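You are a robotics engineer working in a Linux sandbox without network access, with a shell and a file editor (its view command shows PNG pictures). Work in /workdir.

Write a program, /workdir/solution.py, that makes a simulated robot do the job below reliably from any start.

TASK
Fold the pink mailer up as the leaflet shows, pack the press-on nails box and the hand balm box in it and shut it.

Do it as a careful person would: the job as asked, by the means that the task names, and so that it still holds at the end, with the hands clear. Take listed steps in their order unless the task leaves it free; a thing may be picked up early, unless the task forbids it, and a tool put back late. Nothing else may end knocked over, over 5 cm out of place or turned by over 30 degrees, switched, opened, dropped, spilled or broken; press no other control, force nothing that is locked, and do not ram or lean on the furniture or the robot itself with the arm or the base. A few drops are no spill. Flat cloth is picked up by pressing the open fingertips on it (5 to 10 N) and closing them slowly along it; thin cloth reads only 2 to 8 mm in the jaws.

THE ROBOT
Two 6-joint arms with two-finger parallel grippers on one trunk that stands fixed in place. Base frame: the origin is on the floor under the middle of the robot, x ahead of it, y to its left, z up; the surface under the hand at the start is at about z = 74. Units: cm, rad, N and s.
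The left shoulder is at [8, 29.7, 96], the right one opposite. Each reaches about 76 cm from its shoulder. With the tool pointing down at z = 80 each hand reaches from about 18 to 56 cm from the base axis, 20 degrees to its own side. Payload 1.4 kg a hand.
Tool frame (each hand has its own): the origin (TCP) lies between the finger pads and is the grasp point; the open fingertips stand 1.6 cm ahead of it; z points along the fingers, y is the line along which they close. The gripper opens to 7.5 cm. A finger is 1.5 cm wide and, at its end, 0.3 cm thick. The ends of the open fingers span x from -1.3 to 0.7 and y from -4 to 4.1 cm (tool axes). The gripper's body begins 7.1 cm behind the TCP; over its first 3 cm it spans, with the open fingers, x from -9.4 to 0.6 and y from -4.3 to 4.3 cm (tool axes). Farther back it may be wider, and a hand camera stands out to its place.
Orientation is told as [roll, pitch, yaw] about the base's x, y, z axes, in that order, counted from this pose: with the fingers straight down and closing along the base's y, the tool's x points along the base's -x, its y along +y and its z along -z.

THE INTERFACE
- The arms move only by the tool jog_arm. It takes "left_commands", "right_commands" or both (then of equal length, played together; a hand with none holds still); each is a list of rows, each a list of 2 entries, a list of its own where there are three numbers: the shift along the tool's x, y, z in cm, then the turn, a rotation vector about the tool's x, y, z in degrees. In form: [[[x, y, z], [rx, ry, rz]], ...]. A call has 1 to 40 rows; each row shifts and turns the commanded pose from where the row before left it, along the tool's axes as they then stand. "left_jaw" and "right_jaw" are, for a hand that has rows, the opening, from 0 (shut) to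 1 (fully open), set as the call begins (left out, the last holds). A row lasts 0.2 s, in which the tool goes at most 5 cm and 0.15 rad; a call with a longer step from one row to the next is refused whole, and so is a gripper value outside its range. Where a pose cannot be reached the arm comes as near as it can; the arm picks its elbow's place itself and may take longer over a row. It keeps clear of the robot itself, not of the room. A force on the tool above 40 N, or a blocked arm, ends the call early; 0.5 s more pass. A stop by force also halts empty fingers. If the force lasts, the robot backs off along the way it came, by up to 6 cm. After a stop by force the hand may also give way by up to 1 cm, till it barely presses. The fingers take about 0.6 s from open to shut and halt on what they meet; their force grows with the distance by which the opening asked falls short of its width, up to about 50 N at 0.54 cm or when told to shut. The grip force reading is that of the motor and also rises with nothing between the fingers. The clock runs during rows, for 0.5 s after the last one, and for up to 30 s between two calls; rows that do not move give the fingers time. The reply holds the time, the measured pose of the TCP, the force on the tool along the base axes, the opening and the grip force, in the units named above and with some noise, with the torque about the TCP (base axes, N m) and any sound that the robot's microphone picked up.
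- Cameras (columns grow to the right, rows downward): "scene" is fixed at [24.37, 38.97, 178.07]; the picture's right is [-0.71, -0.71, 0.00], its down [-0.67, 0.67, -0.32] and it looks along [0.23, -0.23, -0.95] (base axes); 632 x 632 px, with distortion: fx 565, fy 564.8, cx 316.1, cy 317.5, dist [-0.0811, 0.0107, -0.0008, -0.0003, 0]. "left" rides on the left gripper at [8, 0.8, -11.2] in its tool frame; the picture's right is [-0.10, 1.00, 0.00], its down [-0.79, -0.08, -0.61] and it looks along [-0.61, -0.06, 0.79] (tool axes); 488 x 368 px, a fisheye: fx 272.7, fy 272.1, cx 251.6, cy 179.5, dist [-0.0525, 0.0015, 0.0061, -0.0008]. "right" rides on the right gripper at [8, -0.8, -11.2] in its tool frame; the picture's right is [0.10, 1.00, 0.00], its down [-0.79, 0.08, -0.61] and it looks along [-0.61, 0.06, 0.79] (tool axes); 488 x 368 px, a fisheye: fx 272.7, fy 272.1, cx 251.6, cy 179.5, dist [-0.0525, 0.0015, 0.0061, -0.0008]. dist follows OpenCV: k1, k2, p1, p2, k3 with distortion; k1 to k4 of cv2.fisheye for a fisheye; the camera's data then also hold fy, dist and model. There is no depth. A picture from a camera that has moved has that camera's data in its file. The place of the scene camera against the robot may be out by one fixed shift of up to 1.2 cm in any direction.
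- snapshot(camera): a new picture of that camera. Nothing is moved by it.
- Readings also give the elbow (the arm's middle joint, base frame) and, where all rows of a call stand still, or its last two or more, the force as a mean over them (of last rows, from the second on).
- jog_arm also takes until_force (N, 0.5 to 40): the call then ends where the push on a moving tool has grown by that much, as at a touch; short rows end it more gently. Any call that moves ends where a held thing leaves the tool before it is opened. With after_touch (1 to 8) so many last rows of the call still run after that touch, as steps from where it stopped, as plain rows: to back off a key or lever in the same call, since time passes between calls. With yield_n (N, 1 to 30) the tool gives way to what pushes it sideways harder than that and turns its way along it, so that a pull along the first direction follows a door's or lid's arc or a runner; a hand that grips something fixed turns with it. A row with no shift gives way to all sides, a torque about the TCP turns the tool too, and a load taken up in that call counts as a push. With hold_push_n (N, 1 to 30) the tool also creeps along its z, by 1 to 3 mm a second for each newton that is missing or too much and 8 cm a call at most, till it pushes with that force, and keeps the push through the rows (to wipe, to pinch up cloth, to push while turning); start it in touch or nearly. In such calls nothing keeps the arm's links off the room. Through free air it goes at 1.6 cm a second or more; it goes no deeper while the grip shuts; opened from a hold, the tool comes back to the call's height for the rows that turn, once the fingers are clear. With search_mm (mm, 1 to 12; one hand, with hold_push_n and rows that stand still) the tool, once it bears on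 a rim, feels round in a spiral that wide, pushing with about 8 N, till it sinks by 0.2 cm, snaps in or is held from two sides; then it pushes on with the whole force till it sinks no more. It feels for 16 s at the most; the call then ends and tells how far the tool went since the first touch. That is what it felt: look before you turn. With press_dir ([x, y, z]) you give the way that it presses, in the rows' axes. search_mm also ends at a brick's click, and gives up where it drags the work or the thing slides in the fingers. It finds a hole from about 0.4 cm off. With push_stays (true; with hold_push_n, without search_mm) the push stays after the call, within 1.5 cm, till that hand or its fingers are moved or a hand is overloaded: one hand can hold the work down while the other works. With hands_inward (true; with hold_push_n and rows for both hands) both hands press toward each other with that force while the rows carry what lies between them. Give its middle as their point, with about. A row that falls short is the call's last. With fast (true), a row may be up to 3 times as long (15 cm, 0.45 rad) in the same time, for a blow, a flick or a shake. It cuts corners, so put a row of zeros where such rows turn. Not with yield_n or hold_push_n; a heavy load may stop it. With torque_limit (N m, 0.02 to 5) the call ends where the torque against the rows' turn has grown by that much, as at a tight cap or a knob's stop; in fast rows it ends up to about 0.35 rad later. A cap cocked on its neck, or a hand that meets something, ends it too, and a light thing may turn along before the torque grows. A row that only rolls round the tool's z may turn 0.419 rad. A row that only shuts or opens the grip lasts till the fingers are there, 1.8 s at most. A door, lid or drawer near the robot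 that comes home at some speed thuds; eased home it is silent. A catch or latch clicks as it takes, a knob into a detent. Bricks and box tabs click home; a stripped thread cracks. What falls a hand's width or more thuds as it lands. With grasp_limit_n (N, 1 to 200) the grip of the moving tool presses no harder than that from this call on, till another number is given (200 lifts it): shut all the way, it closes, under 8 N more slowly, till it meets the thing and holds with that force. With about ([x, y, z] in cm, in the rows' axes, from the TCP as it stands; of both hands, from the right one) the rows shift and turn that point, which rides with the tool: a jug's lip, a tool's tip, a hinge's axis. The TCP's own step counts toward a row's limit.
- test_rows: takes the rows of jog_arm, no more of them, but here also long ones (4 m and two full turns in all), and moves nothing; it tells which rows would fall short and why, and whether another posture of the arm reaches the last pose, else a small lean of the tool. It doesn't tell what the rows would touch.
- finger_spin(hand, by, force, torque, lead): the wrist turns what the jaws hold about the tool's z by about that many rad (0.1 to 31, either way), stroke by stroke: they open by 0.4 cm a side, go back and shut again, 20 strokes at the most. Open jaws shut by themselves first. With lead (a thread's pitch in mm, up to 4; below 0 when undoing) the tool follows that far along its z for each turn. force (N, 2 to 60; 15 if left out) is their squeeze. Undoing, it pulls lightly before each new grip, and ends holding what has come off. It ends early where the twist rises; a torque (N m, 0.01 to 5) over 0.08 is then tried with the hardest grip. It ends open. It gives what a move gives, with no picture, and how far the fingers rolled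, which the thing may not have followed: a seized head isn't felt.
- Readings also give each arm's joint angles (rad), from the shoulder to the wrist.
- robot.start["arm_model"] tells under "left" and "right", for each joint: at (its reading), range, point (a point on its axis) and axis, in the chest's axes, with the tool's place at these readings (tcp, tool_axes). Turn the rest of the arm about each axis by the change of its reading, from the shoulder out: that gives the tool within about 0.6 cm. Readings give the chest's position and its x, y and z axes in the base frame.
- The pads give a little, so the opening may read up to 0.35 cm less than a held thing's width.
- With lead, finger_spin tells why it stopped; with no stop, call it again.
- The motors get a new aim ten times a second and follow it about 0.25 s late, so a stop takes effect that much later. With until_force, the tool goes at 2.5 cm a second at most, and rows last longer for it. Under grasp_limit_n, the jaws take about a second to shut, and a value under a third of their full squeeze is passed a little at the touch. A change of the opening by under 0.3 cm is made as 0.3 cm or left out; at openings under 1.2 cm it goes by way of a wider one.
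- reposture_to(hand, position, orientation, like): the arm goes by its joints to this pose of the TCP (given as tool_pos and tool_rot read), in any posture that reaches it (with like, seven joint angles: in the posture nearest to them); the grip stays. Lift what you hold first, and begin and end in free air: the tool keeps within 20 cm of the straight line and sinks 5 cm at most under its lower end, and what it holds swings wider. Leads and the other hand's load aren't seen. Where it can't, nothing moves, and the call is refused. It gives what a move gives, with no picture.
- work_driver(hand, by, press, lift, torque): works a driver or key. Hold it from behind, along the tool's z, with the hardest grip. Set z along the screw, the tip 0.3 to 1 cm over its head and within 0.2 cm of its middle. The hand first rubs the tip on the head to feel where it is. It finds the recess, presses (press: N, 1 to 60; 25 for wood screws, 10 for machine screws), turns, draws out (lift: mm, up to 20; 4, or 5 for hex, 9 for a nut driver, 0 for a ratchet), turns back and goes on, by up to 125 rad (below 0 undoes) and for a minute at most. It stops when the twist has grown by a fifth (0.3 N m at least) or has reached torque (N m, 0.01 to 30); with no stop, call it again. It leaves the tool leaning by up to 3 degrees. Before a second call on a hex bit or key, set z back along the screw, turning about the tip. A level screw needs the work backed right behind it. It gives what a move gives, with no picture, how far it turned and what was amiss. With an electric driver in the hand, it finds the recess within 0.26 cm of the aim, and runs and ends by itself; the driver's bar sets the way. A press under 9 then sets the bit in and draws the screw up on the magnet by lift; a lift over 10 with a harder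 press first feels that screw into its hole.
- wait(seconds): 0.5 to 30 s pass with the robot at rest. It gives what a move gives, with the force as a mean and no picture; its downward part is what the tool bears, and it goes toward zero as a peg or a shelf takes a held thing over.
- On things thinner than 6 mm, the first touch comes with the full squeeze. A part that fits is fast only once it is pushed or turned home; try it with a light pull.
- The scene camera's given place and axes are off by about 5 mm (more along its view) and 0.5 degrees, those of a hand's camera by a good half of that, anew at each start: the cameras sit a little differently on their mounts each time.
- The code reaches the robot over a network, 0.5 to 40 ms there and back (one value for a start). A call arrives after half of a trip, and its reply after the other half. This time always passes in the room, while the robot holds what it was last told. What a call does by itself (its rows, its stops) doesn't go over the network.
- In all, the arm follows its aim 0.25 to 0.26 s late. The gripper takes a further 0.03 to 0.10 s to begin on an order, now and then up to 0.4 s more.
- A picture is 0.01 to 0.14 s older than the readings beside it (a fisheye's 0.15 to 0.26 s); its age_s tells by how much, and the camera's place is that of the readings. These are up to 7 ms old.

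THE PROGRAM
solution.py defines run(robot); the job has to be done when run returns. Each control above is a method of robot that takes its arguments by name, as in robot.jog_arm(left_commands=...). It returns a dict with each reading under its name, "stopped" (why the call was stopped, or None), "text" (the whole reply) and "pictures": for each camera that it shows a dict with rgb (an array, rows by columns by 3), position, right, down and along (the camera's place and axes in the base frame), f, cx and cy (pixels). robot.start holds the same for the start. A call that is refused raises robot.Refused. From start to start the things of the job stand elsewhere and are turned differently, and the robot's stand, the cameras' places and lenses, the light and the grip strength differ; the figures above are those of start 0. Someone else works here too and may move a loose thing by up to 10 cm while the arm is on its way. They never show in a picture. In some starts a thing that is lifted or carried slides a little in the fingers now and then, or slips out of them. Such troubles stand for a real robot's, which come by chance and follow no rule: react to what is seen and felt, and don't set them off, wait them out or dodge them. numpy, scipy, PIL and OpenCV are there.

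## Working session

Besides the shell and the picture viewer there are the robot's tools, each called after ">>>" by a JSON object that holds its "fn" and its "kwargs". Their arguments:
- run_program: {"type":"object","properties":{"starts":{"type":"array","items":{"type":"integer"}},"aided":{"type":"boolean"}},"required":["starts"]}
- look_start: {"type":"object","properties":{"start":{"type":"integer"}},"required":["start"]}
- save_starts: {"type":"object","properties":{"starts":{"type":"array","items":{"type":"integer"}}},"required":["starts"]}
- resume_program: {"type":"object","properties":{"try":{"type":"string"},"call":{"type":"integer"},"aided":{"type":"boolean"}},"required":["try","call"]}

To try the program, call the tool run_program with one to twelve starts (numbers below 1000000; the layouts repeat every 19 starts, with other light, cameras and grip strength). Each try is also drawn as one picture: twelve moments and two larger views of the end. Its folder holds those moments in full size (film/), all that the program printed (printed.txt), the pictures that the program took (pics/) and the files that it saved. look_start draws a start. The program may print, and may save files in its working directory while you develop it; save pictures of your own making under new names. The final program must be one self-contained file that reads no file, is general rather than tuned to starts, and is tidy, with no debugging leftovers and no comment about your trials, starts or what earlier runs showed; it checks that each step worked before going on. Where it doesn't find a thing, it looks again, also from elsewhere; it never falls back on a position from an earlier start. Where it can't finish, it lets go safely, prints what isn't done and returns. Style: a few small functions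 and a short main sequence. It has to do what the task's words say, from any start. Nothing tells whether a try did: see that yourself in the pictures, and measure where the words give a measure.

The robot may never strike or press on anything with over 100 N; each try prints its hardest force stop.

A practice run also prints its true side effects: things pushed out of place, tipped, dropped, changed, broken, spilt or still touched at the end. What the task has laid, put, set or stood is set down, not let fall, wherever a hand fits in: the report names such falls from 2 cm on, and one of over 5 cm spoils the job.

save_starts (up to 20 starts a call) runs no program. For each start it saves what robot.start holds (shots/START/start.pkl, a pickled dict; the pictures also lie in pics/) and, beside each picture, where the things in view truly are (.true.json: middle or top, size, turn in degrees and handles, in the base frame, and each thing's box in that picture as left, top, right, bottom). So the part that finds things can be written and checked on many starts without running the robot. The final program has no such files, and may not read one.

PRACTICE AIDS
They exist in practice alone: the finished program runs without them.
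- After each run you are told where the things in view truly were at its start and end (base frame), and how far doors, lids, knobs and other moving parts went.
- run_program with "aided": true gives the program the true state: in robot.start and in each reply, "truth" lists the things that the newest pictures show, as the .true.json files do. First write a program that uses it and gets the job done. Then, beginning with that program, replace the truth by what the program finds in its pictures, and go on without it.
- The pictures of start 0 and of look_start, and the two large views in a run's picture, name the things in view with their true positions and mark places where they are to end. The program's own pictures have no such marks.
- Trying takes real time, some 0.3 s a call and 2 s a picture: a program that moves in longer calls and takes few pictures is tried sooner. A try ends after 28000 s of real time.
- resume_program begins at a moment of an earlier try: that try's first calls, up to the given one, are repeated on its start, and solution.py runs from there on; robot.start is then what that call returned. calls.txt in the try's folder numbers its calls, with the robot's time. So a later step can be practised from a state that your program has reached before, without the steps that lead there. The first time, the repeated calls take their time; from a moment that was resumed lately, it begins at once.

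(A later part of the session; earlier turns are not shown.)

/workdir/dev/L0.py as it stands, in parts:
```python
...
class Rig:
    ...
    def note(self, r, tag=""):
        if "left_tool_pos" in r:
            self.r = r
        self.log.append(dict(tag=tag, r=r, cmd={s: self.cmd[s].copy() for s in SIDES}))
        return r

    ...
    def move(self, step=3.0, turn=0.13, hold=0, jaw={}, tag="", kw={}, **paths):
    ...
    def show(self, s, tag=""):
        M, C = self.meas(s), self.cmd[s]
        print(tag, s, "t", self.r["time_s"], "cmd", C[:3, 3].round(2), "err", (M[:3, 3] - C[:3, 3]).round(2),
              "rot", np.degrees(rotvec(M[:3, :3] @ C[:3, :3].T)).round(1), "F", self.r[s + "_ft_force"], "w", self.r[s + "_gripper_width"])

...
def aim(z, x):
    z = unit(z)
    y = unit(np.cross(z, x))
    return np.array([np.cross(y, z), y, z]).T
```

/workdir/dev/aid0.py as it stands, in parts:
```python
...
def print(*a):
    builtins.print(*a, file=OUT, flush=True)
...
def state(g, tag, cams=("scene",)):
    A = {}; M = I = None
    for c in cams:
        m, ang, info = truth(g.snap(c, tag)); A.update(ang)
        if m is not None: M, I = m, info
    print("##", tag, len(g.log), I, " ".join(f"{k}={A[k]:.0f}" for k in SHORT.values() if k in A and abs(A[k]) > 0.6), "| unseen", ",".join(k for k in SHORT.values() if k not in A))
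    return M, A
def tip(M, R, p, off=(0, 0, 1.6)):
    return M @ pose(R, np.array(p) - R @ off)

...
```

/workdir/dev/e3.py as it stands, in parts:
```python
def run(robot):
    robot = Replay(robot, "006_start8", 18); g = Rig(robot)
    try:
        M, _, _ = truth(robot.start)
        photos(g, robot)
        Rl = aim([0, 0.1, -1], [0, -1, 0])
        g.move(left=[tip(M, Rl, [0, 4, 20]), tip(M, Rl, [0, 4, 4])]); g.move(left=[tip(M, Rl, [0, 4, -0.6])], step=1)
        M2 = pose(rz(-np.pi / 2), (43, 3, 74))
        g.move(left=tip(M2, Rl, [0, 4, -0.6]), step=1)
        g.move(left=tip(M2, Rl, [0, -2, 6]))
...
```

>>> {"fn": "resume_program", "kwargs": {"try": "006_start8", "call": 18, "aided": true}}

```text
start 8: the program ran to its end; ended at 91 s after 36 calls; force stops 0; side effects: order box is still touched; picture: runs/012_start8/film.png
truly, at the start (base frame, cm): pink mailer middle [26.1, 8.5, 74.1], turned -93.0 degrees; press-on nails box middle [46.8, -28.3, 75.6], turned -105.0 degrees; pink mailer inside top [26.5, 8.5, 74.3], turned -93.0 degrees; hand balm box middle [55.8, -30.7, 75.6], turned -105.0 degrees; guest towel middle [23.6, -49.0, 76.1], its own corners [[19.2, -44.2, 74.3], [25.2, -50.5, 74.6], [31.5, -59.0, 74.6], [28.8, -38.4, 74.5]], 35% lying open; pink mailer back wall middle [34.7, 8.0, 74.1], turned to -0.0 degrees (shut 90.0, open 0.0); pink mailer front wall middle [17.6, 8.9, 74.1], turned to 0.0 degrees (shut 90.0, open 0.0); pink mailer left outer wall middle [26.8, 20.7, 74.1], turned to -0.0 degrees (shut 90.0, open 0.0); pink mailer right outer wall middle [25.5, -3.7, 74.1], turned to -0.0 degrees (shut 90.0, open 0.0); pink mailer left back ear middle [35.1, 19.5, 74.1], turned to 0.0 degrees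 (shut 90.0, open 0.0); pink mailer left front ear middle [18.3, 20.4, 74.1], turned to -0.0 degrees (shut 90.0, open 0.0); pink mailer right back ear middle [33.9, -3.4, 74.1], turned to 0.0 degrees (shut 90.0, open 0.0); pink mailer right front ear middle [17.1, -2.5, 74.1], turned to -0.0 degrees (shut 90.0, open 0.0); pink mailer left wall top middle [26.9, 24.0, 74.1], turned to 0.0 degrees (shut 90.0, open 0.0); pink mailer right wall top middle [25.3, -7.0, 74.1], turned to 0.0 degrees (shut 90.0, open 0.0); pink mailer lid middle [43.1, 7.6, 74.1], turned to -0.0 degrees (shut 90.0, open 0.0)
truly, at the end (base frame, cm): pink mailer middle [35.9, 3.2, 74.1], turned -82.0 degrees; press-on nails box middle [46.8, -28.3, 75.6], turned -105.0 degrees; pink mailer inside top [36.3, 3.3, 74.3], turned -82.0 degrees; hand balm box middle [55.8, -30.7, 75.6], turned -105.0 degrees; pink mailer left back ear middle [42.7, 15.7, 74.2], turned to 0.0 degrees (shut 90.0, open 0.0); pink mailer left outer wall middle [34.2, 15.3, 74.2], turned to 0.0 degrees (shut 90.0, open 0.0); pink mailer right inner wall middle [38.5, -15.2, 74.9], turned to 2.9 degrees (shut 90.0, open 0.0); pink mailer back wall middle [44.4, 4.4, 74.1], turned to 0.0 degrees (shut 90.0, open 0.0); pink mailer right wall top middle [38.1, -12.1, 74.2], turned to 9.6 degrees (shut 90.0, open 0.0); pink mailer left wall top middle [33.8, 18.5, 74.2], turned to 0.0 degrees (shut 90.0, open 0.0); pink mailer right outer wall middle [37.6, -8.9, 74.1], turned to -0.0 degrees (shut 90.0, open 0.0); pink mailer left inner wall middle [33.3, 21.7, 74.2], turned to -0.0 degrees (shut 90.0, open 0.0); pink mailer left front ear middle [26.0, 13.4, 74.2], turned to 0.0 degrees (shut 90.0, open 0.0); pink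 mailer left lid wing middle [51.4, 15.8, 74.2], turned to 0.0 degrees (shut 90.0, open 0.0); pink mailer front wall middle [27.5, 2.0, 74.2], turned to 0.0 degrees (shut 90.0, open 0.0); pink mailer lid middle [52.7, 5.6, 74.1], turned to -0.0 degrees (shut 90.0, open 0.0)
truly, parts that move: pink mailer back wall turns from 90 (shut) to 0 (open) degrees: -0 at the start, -0 to -0 on the way, 0 at the end; pink mailer front wall turns from 90 (shut) to 0 (open) degrees: 0 at the start, 0 to 0 on the way, 0 at the end; pink mailer left outer wall turns from 90 (shut) to 0 (open) degrees: -0 at the start, -0 to -0 on the way, 0 at the end; pink mailer right outer wall turns from 90 (shut) to 0 (open) degrees: -0 at the start, -0 to 12.2 on the way, -0 at the end; pink mailer left back ear turns from 90 (shut) to 0 (open) degrees: 0 at the start, 0 to 0 on the way, 0 at the end; pink mailer left front ear turns from 90 (shut) to 0 (open) degrees: -0 at the start, -0 to -0 on the way, 0 at the end; pink mailer right back ear turns from 90 (shut) to 0 (open) degrees: 0 at the start, 0 to 22 on the way, 6 at the end; pink mailer right front ear turns from 90 (shut) to 0 (open) degrees: -0 at the start, -0 to -0 on the way, 0 at the end
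```

```bash
cd /workdir; cat $(ls -d runs/* | tail -1)/out.txt | cut -c1-170; python3 dev/sheet.py -1 all 19: 6 300
```

```text
## dragged 17 ([36.1, 3.2, 74.2], -81.0, 0)  | unseen Ro,Rt,Ri,RF
 left t 34.1 cmd [36.98 10.43 73.75] err [ 1.74 -0.67  2.36] rot [-4.4 -2.6  0. ] F [4.7, 3.0, 7.3] w 0.0
 right t 41.0 cmd [45.32 -3.85 79.54] err [ 0.82 -2.08 -1.45] rot [-2.9 -1.  -0.8] F [1.0, -4.3, -4.1] w 7.5
## RB 21 ([36.1, 3.2, 74.1], -81.0, 0) RB=8 | unseen F,RF,lid,T
 right t 42.3 cmd [45.09 -2.45 80.69] err [ 1.05 -2.93 -1.54] rot [-4.7 -1.  -1.2] F [0.2, -6.2, -1.0] w 7.5
## RB 60 23 ([36.1, 3.2, 74.1], -81.0, 0) RB=22 | unseen F,RF,lid,T
## RB 60 rel 25 ([36.1, 3.2, 74.1], -81.0, 0) RB=8 | unseen F,RF,lid,T
 right t 46.0 cmd [44.83 -0.77 81.14] err [ 0.06 -0.34 -0.16] rot [-0.9 -0.4  0.1] F [-3.4, -2.1, -0.9] w 7.5
## RB 90 27 ([36.1, 3.1, 74.1], -81.0, 0) RB=6 | unseen F,Ri,RF,T
## RB 90 rel 29 ([36.1, 3.1, 74.1], -81.0, 0) RB=6 | unseen F,RF,Lw,T
 right t 50.4 cmd [44.56  0.91 80.69] err [ 0.14 -0.26  0.4 ] rot [ 0.3 -0.4 -0.1] F [-9.2, -5.5, 1.5] w 7.5
## RB 120 31 ([36.1, 3.1, 74.1], -81.0, 0) RB=6 | unseen Rt,Ri,RF,T
## RB 120 rel 33 ([36.1, 3.1, 74.1], -81.0, 0) RB=6 | unseen F,RF,Lw,T
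 right t 54.9 cmd [44.37  2.14 79.44] err [-0.03 -0.3   0.44] rot [ 0.3  0.2 -0.1] F [-3.5, -2.8, 1.1] w 7.5
## RB 150 35 ([36.1, 3.1, 74.1], -81.0, 0) RB=6 | unseen Rt,Ri,RF,T
## RB 150 rel 37 ([36.1, 3.1, 74.1], -81.0, 0) RB=6 | unseen F,Ri,RF,T
## wait 39 ([36.1, 3.1, 74.1], -81.0, 0) RB=6 | unseen F,Ri,RF,T
 right t 73.8 cmd [ 38.44 -11.56  83.14] err [ 0.4  -1.67 -1.25] rot [-3.5 -0.5 -0.5] F [0.9, -4.4, -2.3] w 7.5
## R 43 ([35.9, 3.2, 74.1], -82.0, 0) Ro=12 Rt=12 Ri=11 RB=6 | unseen F,lid,Rw,T
 right t 75.2 cmd [37.72 -7.01 85.97] err [-0.06 -0.59 -1.1 ] rot [-1.5  0.5 -0.2] F [-0.3, -1.0, -2.3] w 7.5
## R 60 45 ([35.9, 3.2, 74.1], -82.0, 0) Rt=12 Ri=3 RB=6 | unseen F,lid,Rw,T
## R 60 rel 47 ([35.9, 3.2, 74.1], -82.0, 0) Rt=10 Ri=3 RB=6 | unseen F,lid,Rw,T
 right t 79.2 cmd [36.97 -2.32 87.24] err [-0.01 -0.16 -0.02] rot [ 0.5 -0.  -0. ] F [-5.7, -3.4, -1.4] w 7.5
## R 90 49 ([35.9, 3.2, 74.1], -82.0, 0) Rt=10 RB=6 | unseen Ri,RF,Rw,T
## R 90 rel 51 ([35.9, 3.2, 74.1], -82.0, 0) Rt=10 Ri=3 RB=6 | unseen F,lid,Rw,T
## wait 53 ([35.9, 3.2, 74.1], -82.0, 0) Rt=10 Ri=3 RB=6 | unseen F,lid,Rw,T
```

View /workdir/v/a.png

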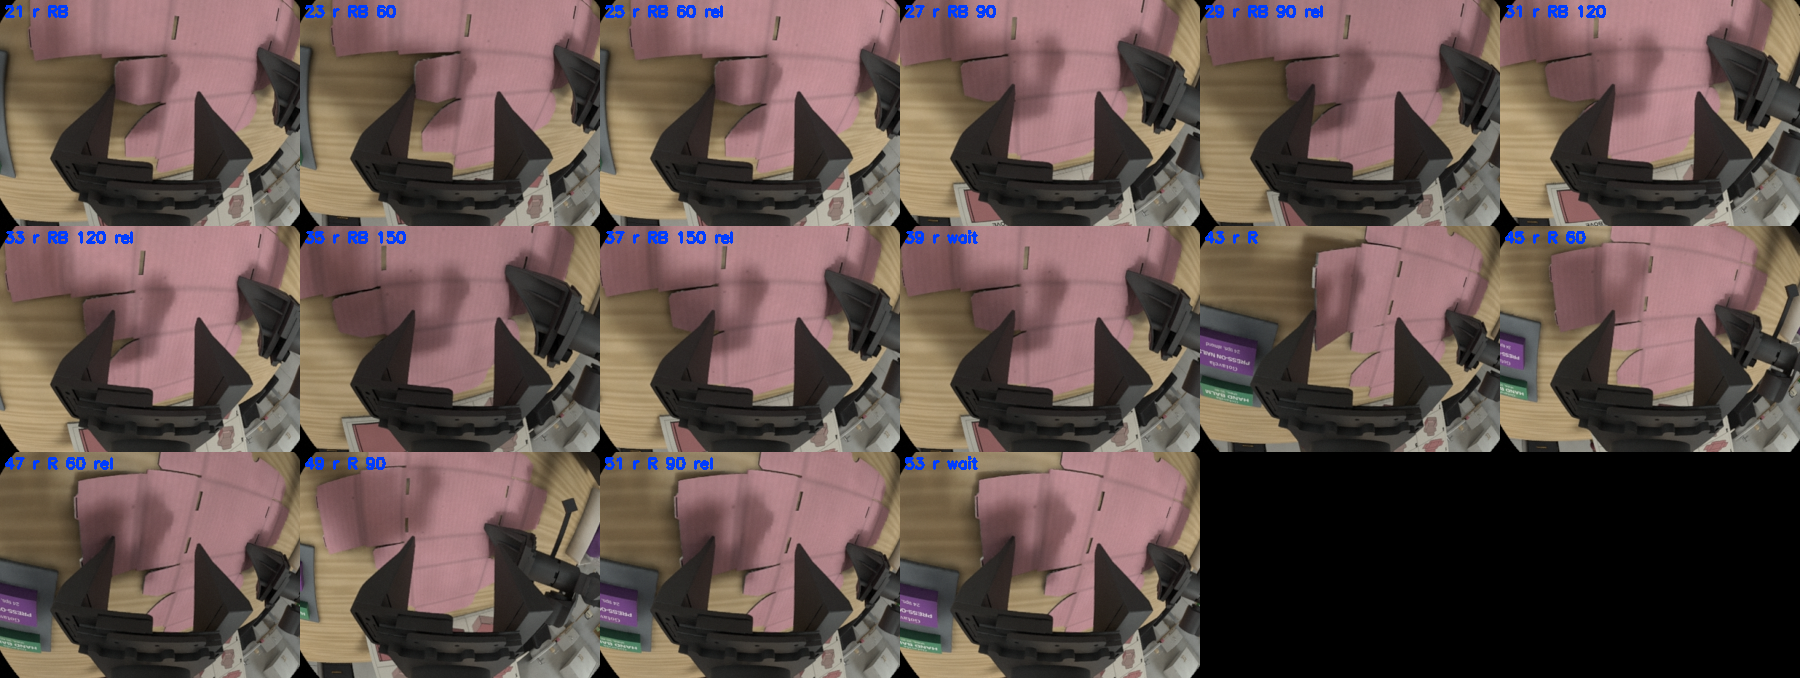

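```bash
cd /workdir/dev && head -2 ../runs/012_start8/calls.txt; tail -1 ../runs/012_start8/calls.txt
python3 - <<'EOF'
s=open('e3.py').read()
b=s.index("    finally")
s=s[:b]+'''        print("-----")
        R = aim([-1.4, 0.2, -1], [0, -1, 0])
        P = lambda *p: tip(M, R, p, (0, -3.9, 1.6))
        g.move(right=[P(15.5, 8, 6), P(15.5, 8, 1)])
        g.move(right=[P(15.5, 8, -0.5), P(12, 8, -0.2), P(10.5, 8.5, 0.3), P(10.5, 8.5, 2)], step=0.5); g.show("right")
        if state(g, "ear", ("right",))[1].get("RB", 9) > 8:
            R = aim([-1.2, 0.2, -1], [0, -1, 0])
            g.move(right=[P(8, 8.5, 2), P(7, 8.5, 3)], step=0.7); g.show("right")
            state(g, "ear2", ("right",))
            g.move(right=[P(19, 8.5, 3)])
            state(g, "ear2 rel", ("right",))
            P = lambda *p: tip(M, R, p)
            g.move(right=g.cmd["right"], jaw=dict(right=0), hold=3)
            g.move(right=[P(16, 8.5, 1), P(12, 8.5, 1)])
            for u in [8, 6]:
                g.move(right=[P(u, 8.5, 2.5)], step=1); g.show("right")
                state(g, "ear3", ("right",))
                g.move(right=[P(15, 8.5, 2)])
                state(g, "ear3 rel", ("right",))
        R = aim([-1, 0.2, -1], [0, -1, 0])
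        P = lambda *p: tip(M, R, p)
        g.move(right=[P(23, 8, 8), P(23, 0, 8)], jaw=dict(right=0))
        g.move(right=[P(23, 0, 0.2), P(13, 0, 0.9)], step=1); g.show("right")
        assert state(g, "under", ("right",))[1].get("Ro", 9) > 2
        arc = lambda a, r: P(9.32 + r * np.cos(np.radians(a)), 0, r * np.sin(np.radians(a)))
        for a in [60, 100, 130, 160]:
            g.move(right=[arc(b, 4.3) for b in range(10, a + 1, 10)], step=1); g.show("right")
            state(g, f"R {a}", ("right",))
            g.move(right=[arc(b, 4.3) for b in range(a, 0, -20)] + [arc(5, 10)], step=2)
            state(g, f"R {a} rel", ("right",))
        g.note(robot.wait(seconds=15))
        state(g, "wait", ("scene", "right", "left"))
'''+s[b:]
s=s.replace('"006_start8", 18','"012_start8", 54')
open('e3.py','w').write(s)
EOF
cat L0.py aid0.py e3.py > ../solution.py
```

```text
1 3.0 s jog_arm
2 6.1 s jog_arm
54 91.4 s jog_arm
```

>>> {"fn": "resume_program", "kwargs": {"try": "012_start8", "call": 54, "aided": true}}

```text
start 8: the program ran to its end; ended at 156 s after 40 calls; force stops 1, the hardest at 40 N; side effects: none; picture: runs/013_start8/film.png
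truly, at the start (base frame, cm): pink mailer middle [26.1, 8.5, 74.1], turned -93.0 degrees; press-on nails box middle [46.8, -28.3, 75.6], turned -105.0 degrees; pink mailer inside top [26.5, 8.5, 74.3], turned -93.0 degrees; hand balm box middle [55.8, -30.7, 75.6], turned -105.0 degrees; guest towel middle [23.6, -49.0, 76.1], its own corners [[19.2, -44.2, 74.3], [25.2, -50.5, 74.6], [31.5, -59.0, 74.6], [28.8, -38.4, 74.5]], 35% lying open; pink mailer back wall middle [34.7, 8.0, 74.1], turned to -0.0 degrees (shut 90.0, open 0.0); pink mailer front wall middle [17.6, 8.9, 74.1], turned to 0.0 degrees (shut 90.0, open 0.0); pink mailer left outer wall middle [26.8, 20.7, 74.1], turned to -0.0 degrees (shut 90.0, open 0.0); pink mailer right outer wall middle [25.5, -3.7, 74.1], turned to -0.0 degrees (shut 90.0, open 0.0); pink mailer left back ear middle [35.1, 19.5, 74.1], turned to 0.0 degrees (shut 90.0, open 0.0); pink mailer left front ear middle [18.3, 20.4, 74.1], turned to -0.0 degrees (shut 90.0, open 0.0); pink mailer right back ear middle [33.9, -3.4, 74.1], turned to 0.0 degrees (shut 90.0, open 0.0); pink mailer right front ear middle [17.1, -2.5, 74.1], turned to -0.0 degrees (shut 90.0, open 0.0); pink mailer left wall top middle [26.9, 24.0, 74.1], turned to 0.0 degrees (shut 90.0, open 0.0); pink mailer right wall top middle [25.3, -7.0, 74.1], turned to 0.0 degrees (shut 90.0, open 0.0); pink mailer lid middle [43.1, 7.6, 74.1], turned to -0.0 degrees (shut 90.0, open 0.0)
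truly, at the end (base frame, cm): pink mailer middle [36.0, 9.7, 74.2], turned -83.0 degrees; press-on nails box middle [46.8, -28.3, 75.6], turned -105.0 degrees; pink mailer inside top [36.4, 9.7, 74.3], turned -83.0 degrees; hand balm box middle [55.8, -30.7, 75.6], turned -105.0 degrees; pink mailer back wall middle [44.5, 10.8, 74.2], turned to -0.0 degrees (shut 90.0, open 0.0); pink mailer front wall middle [27.6, 8.6, 74.2], turned to 0.0 degrees (shut 90.0, open 0.0); pink mailer right back ear middle [45.8, -0.3, 75.4], turned to 28.9 degrees (shut 90.0, open 0.0); pink mailer right outer wall middle [37.6, -2.5, 74.2], turned to -0.4 degrees (shut 90.0, open 0.0); pink mailer left back ear middle [42.9, 22.1, 74.2], turned to 0.7 degrees (shut 90.0, open 0.0); pink mailer left outer wall middle [34.5, 21.8, 74.2], turned to 0.3 degrees (shut 90.0, open 0.0); order board middle [51.2, -29.4, 74.4], turned -105.0 degrees; pink mailer lid middle [52.8, 11.8, 74.2], turned to 0.0 degrees (shut 90.0, open 0.0); pink mailer right inner wall middle [38.4, -8.8, 74.8], turned to 3.0 degrees (shut 90.0, open 0.0); pink mailer right wall top middle [38.0, -5.7, 74.2], turned to 9.0 degrees (shut 90.0, open 0.0); pink mailer left wall top middle [34.1, 25.0, 74.2], turned to 0.0 degrees (shut 90.0, open 0.0); pink mailer right front ear middle [29.1, -2.8, 74.2], turned to 0.0 degrees (shut 90.0, open 0.0)
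truly, parts that move: pink mailer back wall turns from 90 (shut) to 0 (open) degrees: -0 at the start, -0 to 0.1 on the way, -0 at the end; pink mailer front wall turns from 90 (shut) to 0 (open) degrees: 0 at the start, 0 to 0 on the way, 0 at the end; pink mailer left outer wall turns from 90 (shut) to 0 (open) degrees: -0 at the start, -0 to 0.8 on the way, 0.3 at the end; pink mailer right outer wall turns from 90 (shut) to 0 (open) degrees: -0 at the start, -1.2 to 12.2 on the way, -0.4 at the end; pink mailer left back ear turns from 90 (shut) to 0 (open) degrees: 0 at the start, 0 to 0.8 on the way, 0.7 at the end; pink mailer left front ear turns from 90 (shut) to 0 (open) degrees: -0 at the start, -0 to 0.7 on the way, 0.7 at the end; pink mailer right back ear turns from 90 (shut) to 0 (open) degrees: 0 at the start, 0 to 61.6 on the way, 28.9 at the end; pink mailer right front ear turns from 90 (shut) to 0 (open) degrees: -0 at the start, -0 to -0 on the way, 0 at the end
```

```bash
cd /workdir; sed -n '/-----/,$p' $(ls -d runs/* | tail -1)/out.txt | cut -c1-170; python3 dev/sheet.py -1 all 55: 6 300
```

```text
-----
 right t 97.7 cmd [45.8  -4.91 80.1 ] err [ 0.13 -0.61 -1.3 ] rot [-0.8 -0.  -0.7] F [1.5, -1.4, -2.2] w 7.5
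## ear 57 ([35.9, 3.2, 74.1], -82.0, 0) Rt=10 Ri=3 RB=23 | unseen F,RF,Lw,T
 right t 99.8 cmd [45.19 -1.15 81.01] err [ 0.2  -1.75 -2.24] rot [-3.1  0.8 -1.5] F [2.7, -3.5, -2.8] w 7.5
## ear2 59 ([36.0, 3.2, 74.1], -82.0, 0) Rt=10 RB=44 | unseen F,Ri,RF,T
## ear2 rel 61 ([35.9, 3.2, 74.1], -82.0, 0) Rt=10 Ri=3 RB=19 | unseen F,RF,lid,T
 right t 105.9 cmd [45.74 -4.61 77.52] err [ 0.2  -1.31 -1.27] rot [-1.7  0.6 -1.1] F [4.2, -1.9, -2.7] w 0.0
## ear3 65 ([35.9, 3.2, 74.1], -82.0, 0) Rt=10 Ri=3 RB=58 | unseen F,RF,Lw,T
## ear3 rel 67 ([35.9, 3.2, 74.1], -82.0, 0) Rt=10 Ri=3 RB=26 | unseen F,RF,lid,T
 right t 109.5 cmd [45.42 -2.63 77.52] err [ 1.01 -2.49 -1.61] rot [-3.9 -0.4 -2.5] F [3.4, -7.4, -2.8] w 0.0
## ear3 69 ([36.1, 3.2, 74.2], -80.0, 0) Rt=10 Ri=3 RB=62 | unseen F,RF,Lw,T
## ear3 rel 71 ([36.1, 3.2, 74.1], -81.0, 0) Rt=10 Ri=3 RB=29 | unseen F,RF,lid,T
STOPPED  stopped in row 19 (right hand): the force on the tool passed its limit at 40 N (the readings are from after the stop); the commanded pose is now the measured one
 right t 117.2 cmd [ 38.09 -10.78  76.02] err [ 1.83 -5.32 -0.21] rot [-6.9 -1.2 -4. ] F [0.0, -0.2, -0.1] w 0.0
## under 74 ([36.1, 3.9, 74.3], -81.0, 1) Ro=4 Lo=1 Rt=18 Ri=8 LF=1 RB=29 LB=1 | unseen lid,Lw,Rw,T
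 right t 118.9 cmd [37.85 -9.27 78.84] err [ 1.84 -5.74 -1.07] rot [-7.7 -0.3 -4.6] F [0.6, -2.3, -1.7] w 0.0
## R 60 76 ([36.1, 5.1, 74.2], -81.0, 1) Ro=6 Rt=20 Ri=9 LF=1 RB=29 LB=1 | unseen Li,Lw,Rw,T
## R 60 rel 78 ([36.1, 5.1, 74.2], -81.0, 0) Rt=14 Ri=6 LF=1 LB=1 | unseen Ro,RF,RB,Rw,T
 right t 124.1 cmd [37.4  -6.41 79.35] err [ 2.09 -5.55 -1.16] rot [-7.5 -0.1 -4.5] F [2.1, -1.1, 0.7] w 0.0
## R 100 80 ([36.1, 9.2, 74.2], -82.0, 0) Ro=4 Rt=17 Ri=7 LF=1 RB=29 LB=1 | unseen Li,Lw,Rw,T
## R 100 rel 82 ([36.1, 9.3, 74.2], -82.0, 0) Ro=1 Rt=14 Ri=6 LF=1 RB=29 LB=1 | unseen Li,RF,Lw,Rw,T
 right t 130.4 cmd [37.08 -4.42 78.41] err [ 2.54 -5.48 -0.6 ] rot [-6.8 -1.2 -4.4] F [0.4, -0.8, 2.2] w 0.0
## R 130 84 ([36.2, 10.1, 74.2], -82.0, 0) Rt=14 Ri=6 LF=1 RB=29 LB=1 | unseen Li,Lw,Rw,T
## R 130 rel 86 ([36.2, 10.0, 74.2], -82.0, 0) Rt=11 Ri=4 RB=29 LB=1 | unseen Li,LF,Lw,Rw,T
 right t 137.6 cmd [36.88 -3.16 76.59] err [ 2.67 -5.81 -0.48] rot [-6.7 -1.  -4.7] F [-1.9, -1.3, 4.1] w 0.0
## R 160 88 ([36.2, 10.0, 74.2], -82.0, 0) Ro=-1 Rt=1 LF=1 RB=29 LB=1 | unseen Li,Lw,Rw,T
## R 160 rel 90 ([36.0, 9.7, 74.2], -83.0, 0) Rt=9 Ri=3 RB=29 LB=1 | unseen Li,LF,Lw,Rw,T
## wait 94 ([36.0, 9.7, 74.2], -83.0, 0) Rt=9 Ri=3 RB=29 LB=1 | unseen Li,LF,Lw,Rw,T
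```

View /workdir/v/a.png

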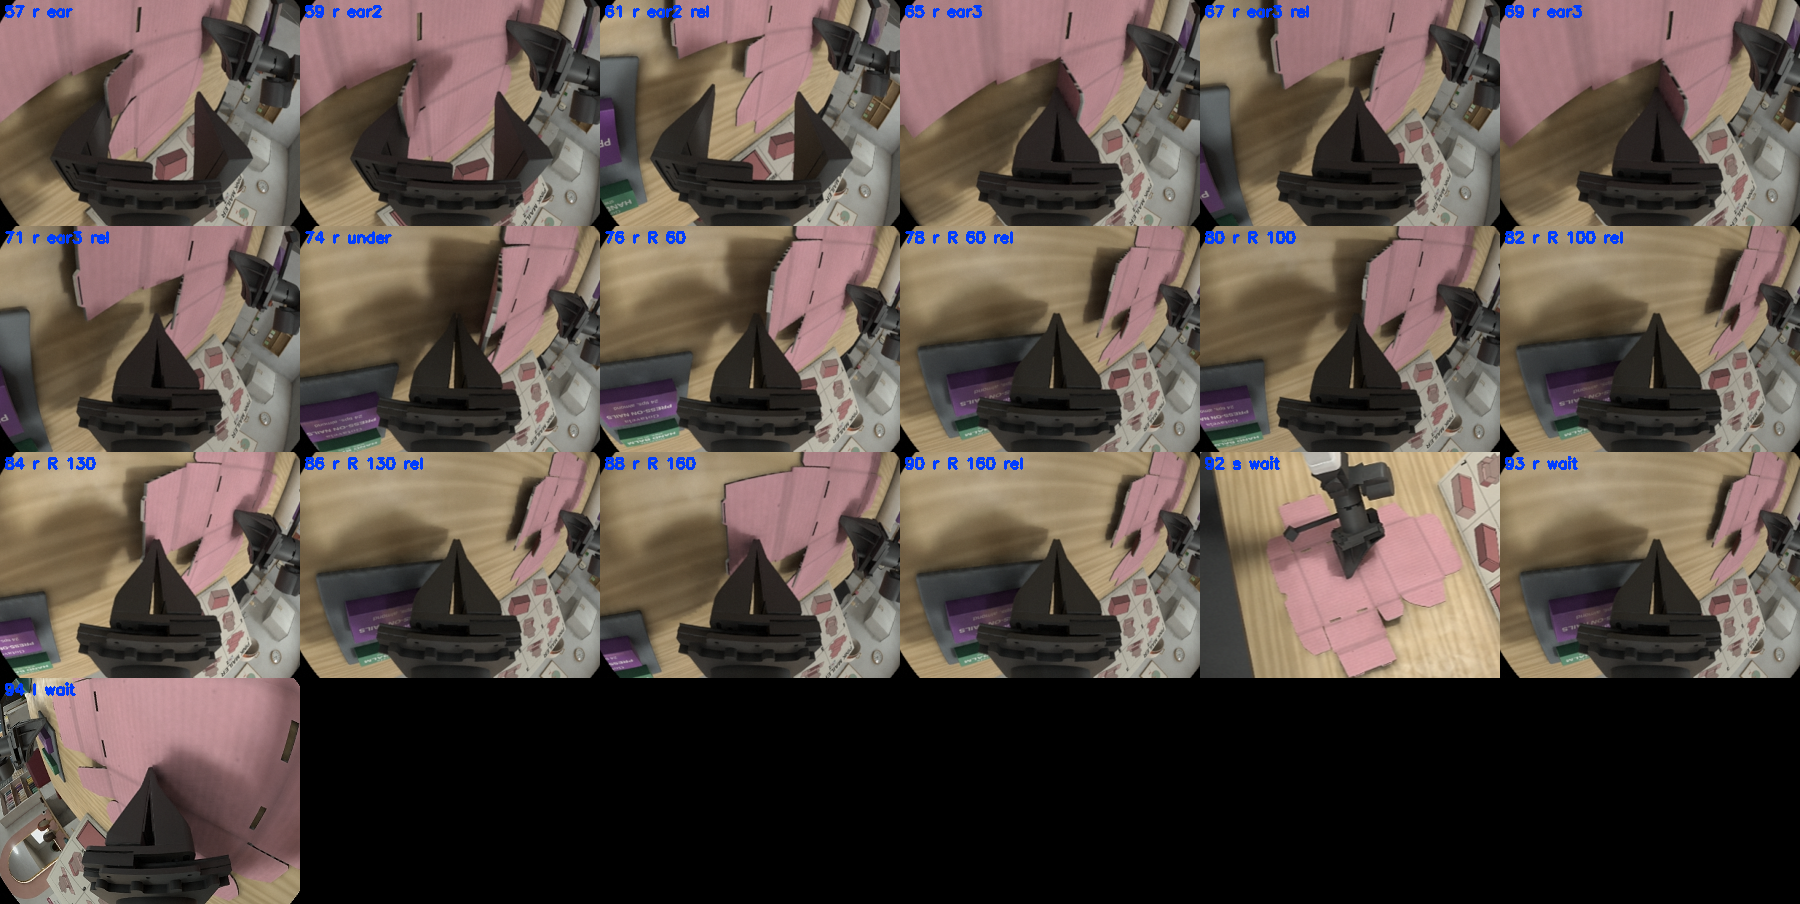

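```bash
cd /workdir/dev
python3 - <<'EOF'
s=open('e3.py').read()
a=s.index("        R = aim([-1, 0.2, -1]"); b=s.index("    finally")
s=s[:a]+'''        print("=====")
        R = aim([-0.6, 0.2, -1], [0, -1, 0])
        P = lambda *p: tip(M, R, p)
        for u, w, t in [(8, 4, 0), (6, 3, 0), (5.3, 1.6, 0), (5, -0.3, 0), (5, -0.3, 10)]:
            g.move(right=[P(15, 8.5, 1.5), P(12, 8.5, 2.5), P(9, 8.5, 4), P(u, 8.5, w)], step=0.7); g.show("right")
            if t: g.note(robot.wait(seconds=t))
            state(g, "ear", ("right",))
            g.move(right=[P(9, 8.5, 4), P(14, 8.5, 3)])
            state(g, "ear rel", ("right",))
        g.note(robot.wait(seconds=15))
        state(g, "wait", ("right",))
        # under the back wall from the side
        R = aim([-1.6, 0.0, -1], [0, -1, 0])
        P = lambda *p: tip(M, R, p, (0, -3.9, 1.6))
        g.move(right=P(16, 8.5, 6), jaw=dict(right=1), hold=2)
        g.move(right=[P(10.5, 8.5, 6), P(10.5, 8.5, 0.6)])
        g.move(right=[P(13, 8.5, 0.6)])
        state(g, "reverse", ("right",))
        g.move(right=[P(13, 8.5, 7)])
        state(g, "reverse rel", ("right",))
'''+s[b:]
s=s.replace('"012_start8", 54','"013_start8", 71')
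open('e3.py','w').write(s)
EOF
cat L0.py aid0.py e3.py > ../solution.py
```

```text
(no output)
```

>>> {"fn": "resume_program", "kwargs": {"try": "013_start8", "call": 71, "aided": true}}

```text
start 8: the program ran to its end; ended at 170 s after 29 calls; force stops 0; side effects: order box is still touched; picture: runs/014_start8/film.png
truly, at the start (base frame, cm): pink mailer middle [26.1, 8.5, 74.1], turned -93.0 degrees; press-on nails box middle [46.8, -28.3, 75.6], turned -105.0 degrees; pink mailer inside top [26.5, 8.5, 74.3], turned -93.0 degrees; hand balm box middle [55.8, -30.7, 75.6], turned -105.0 degrees; guest towel middle [23.6, -49.0, 76.1], its own corners [[19.2, -44.2, 74.3], [25.2, -50.5, 74.6], [31.5, -59.0, 74.6], [28.8, -38.4, 74.5]], 35% lying open; pink mailer back wall middle [34.7, 8.0, 74.1], turned to -0.0 degrees (shut 90.0, open 0.0); pink mailer front wall middle [17.6, 8.9, 74.1], turned to 0.0 degrees (shut 90.0, open 0.0); pink mailer left outer wall middle [26.8, 20.7, 74.1], turned to -0.0 degrees (shut 90.0, open 0.0); pink mailer right outer wall middle [25.5, -3.7, 74.1], turned to -0.0 degrees (shut 90.0, open 0.0); pink mailer left back ear middle [35.1, 19.5, 74.1], turned to 0.0 degrees (shut 90.0, open 0.0); pink mailer left front ear middle [18.3, 20.4, 74.1], turned to -0.0 degrees (shut 90.0, open 0.0); pink mailer right back ear middle [33.9, -3.4, 74.1], turned to 0.0 degrees (shut 90.0, open 0.0); pink mailer right front ear middle [17.1, -2.5, 74.1], turned to -0.0 degrees (shut 90.0, open 0.0); pink mailer left wall top middle [26.9, 24.0, 74.1], turned to 0.0 degrees (shut 90.0, open 0.0); pink mailer right wall top middle [25.3, -7.0, 74.1], turned to 0.0 degrees (shut 90.0, open 0.0); pink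 mailer lid middle [43.1, 7.6, 74.1], turned to -0.0 degrees (shut 90.0, open 0.0)
truly, at the end (base frame, cm): pink mailer middle [36.1, 3.1, 74.1], turned -81.0 degrees; press-on nails box middle [46.8, -28.3, 75.6], turned -105.0 degrees; pink mailer inside top [36.5, 3.2, 74.3], turned -81.0 degrees; hand balm box middle [55.8, -30.7, 75.6], turned -105.0 degrees; pink mailer left back ear middle [42.5, 15.8, 74.2], turned to 0.0 degrees (shut 90.0, open 0.0); pink mailer left outer wall middle [34.1, 15.2, 74.2], turned to 0.0 degrees (shut 90.0, open 0.0); pink mailer back wall middle [44.5, 4.5, 74.2], turned to 0.0 degrees (shut 90.0, open 0.0); pink mailer right back ear middle [45.8, -3.8, 76.6], turned to 103.4 degrees (shut 90.0, open 0.0); pink mailer left wall top middle [33.5, 18.4, 74.2], turned to -0.0 degrees (shut 90.0, open 0.0); pink mailer right outer wall middle [38.1, -9.0, 74.2], turned to 0.0 degrees (shut 90.0, open 0.0); pink mailer right wall top middle [38.6, -12.2, 74.2], turned to 9.7 degrees (shut 90.0, open 0.0); pink mailer right lid wing middle [54.6, -4.3, 74.2], turned to 0.0 degrees (shut 90.0, open 0.0); pink mailer left inner wall middle [33.0, 21.5, 74.2], turned to -0.0 degrees (shut 90.0, open 0.0); pink mailer left front ear middle [25.9, 13.0, 74.2], turned to 0.0 degrees (shut 90.0, open 0.0); pink mailer right inner wall middle [39.2, -15.2, 74.9], turned to 3.0 degrees (shut 90.0, open 0.0); pink mailer left lid wing middle [51.2, 16.1, 74.2], turned to 0.0 degrees (shut 90.0, open 0.0)
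truly, parts that move: pink mailer back wall turns from 90 (shut) to 0 (open) degrees: -0 at the start, -0 to 0.1 on the way, 0 at the end; pink mailer front wall turns from 90 (shut) to 0 (open) degrees: 0 at the start, 0 to 0 on the way, 0 at the end; pink mailer left outer wall turns from 90 (shut) to 0 (open) degrees: -0 at the start, -0 to -0 on the way, 0 at the end; pink mailer right outer wall turns from 90 (shut) to 0 (open) degrees: -0 at the start, -0 to -0 on the way, 0 at the end; pink mailer left back ear turns from 90 (shut) to 0 (open) degrees: 0 at the start, 0 to 0 on the way, 0 at the end; pink mailer left front ear turns from 90 (shut) to 0 (open) degrees: -0 at the start, -0 to -0 on the way, 0 at the end; pink mailer right back ear turns from 90 (shut) to 0 (open) degrees: 0 at the start, 0 to 172 on the way, 103.4 at the end; pink mailer right front ear turns from 90 (shut) to 0 (open) degrees: -0 at the start, -0 to -0 on the way, -0 at the end
```

```bash
cd /workdir; sed -n '/=====/,$p' $(ls -d runs/* | tail -1)/out.txt | cut -c1-130
```

```text
=====
 right t 114.4 cmd [45.61 -4.22 79.35] err [-0.25 -1.2  -1.07] rot [-1.8  1.1 -0.5] F [-2.9, -3.7, -0.3] w 0.0
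## ear 73 ([36.1, 3.2, 74.1], -81.0, 0) Rt=10 Ri=3 RB=77 | unseen F,RF,lid,T
## ear rel 75 ([36.1, 3.2, 74.1], -81.0, 0) Rt=10 Ri=3 RB=37 | unseen F,RF,lid,T
 right t 119.7 cmd [45.29 -2.24 78.35] err [ 0.05 -1.    0.01] rot [-1.3  0.1 -0.5] F [-4.8, -2.8, 0.7] w 0.0
## ear 77 ([36.1, 3.2, 74.1], -81.0, 0) Rt=10 Ri=3 RB=125 | unseen F,RF,Lw,T
## ear rel 79 ([36.1, 3.1, 74.2], -81.0, 0) Rt=10 Ri=3 RB=62 | unseen F,RF,lid,T
 right t 125.5 cmd [45.18 -1.55 76.95] err [ 0.04 -0.79  0.25] rot [-0.9  0.3 -0.5] F [-1.5, -3.4, 2.5] w 0.0
## ear 81 ([36.1, 3.1, 74.1], -81.0, 0) Rt=10 RB=157 | unseen F,Ri,RF,T
## ear rel 83 ([36.1, 3.1, 74.1], -81.0, 0) Rt=10 Ri=3 RB=80 | unseen F,RF,lid,T
 right t 131.8 cmd [45.14 -1.25 75.05] err [ 0.17 -1.2   1.34] rot [-0.5  0.8 -0.9] F [-6.4, -7.6, 7.2] w 0.0
## ear 85 ([36.1, 3.1, 74.1], -81.0, 0) Rt=10 Ri=3 RB=172 | unseen F,RF,Lw,T
## ear rel 87 ([36.1, 3.1, 74.1], -81.0, 0) Rt=10 Ri=3 RB=90 | unseen F,RF,lid,T
 right t 138.0 cmd [45.14 -1.25 75.05] err [ 0.18 -1.13  1.4 ] rot [-0.4  0.6 -0.9] F [-5.3, -6.3, 6.0] w 0.0
## ear 90 ([36.1, 3.1, 74.1], -81.0, 0) Rt=10 RB=172 | unseen F,Ri,RF,T
## ear rel 92 ([36.1, 3.1, 74.1], -81.0, 0) Rt=10 Ri=3 RB=104 | unseen F,RF,lid,T
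## wait 94 ([36.1, 3.1, 74.1], -81.0, 0) Rt=10 Ri=3 RB=104 | unseen F,RF,lid,T
## reverse 98 ([36.1, 3.1, 74.1], -81.0, 0) Rt=10 Ri=3 RB=103 | unseen F,RF,lid,T
## reverse rel 100 ([36.1, 3.1, 74.1], -81.0, 0) Rt=10 Ri=3 RB=103 | unseen F,RF,lid,T
```

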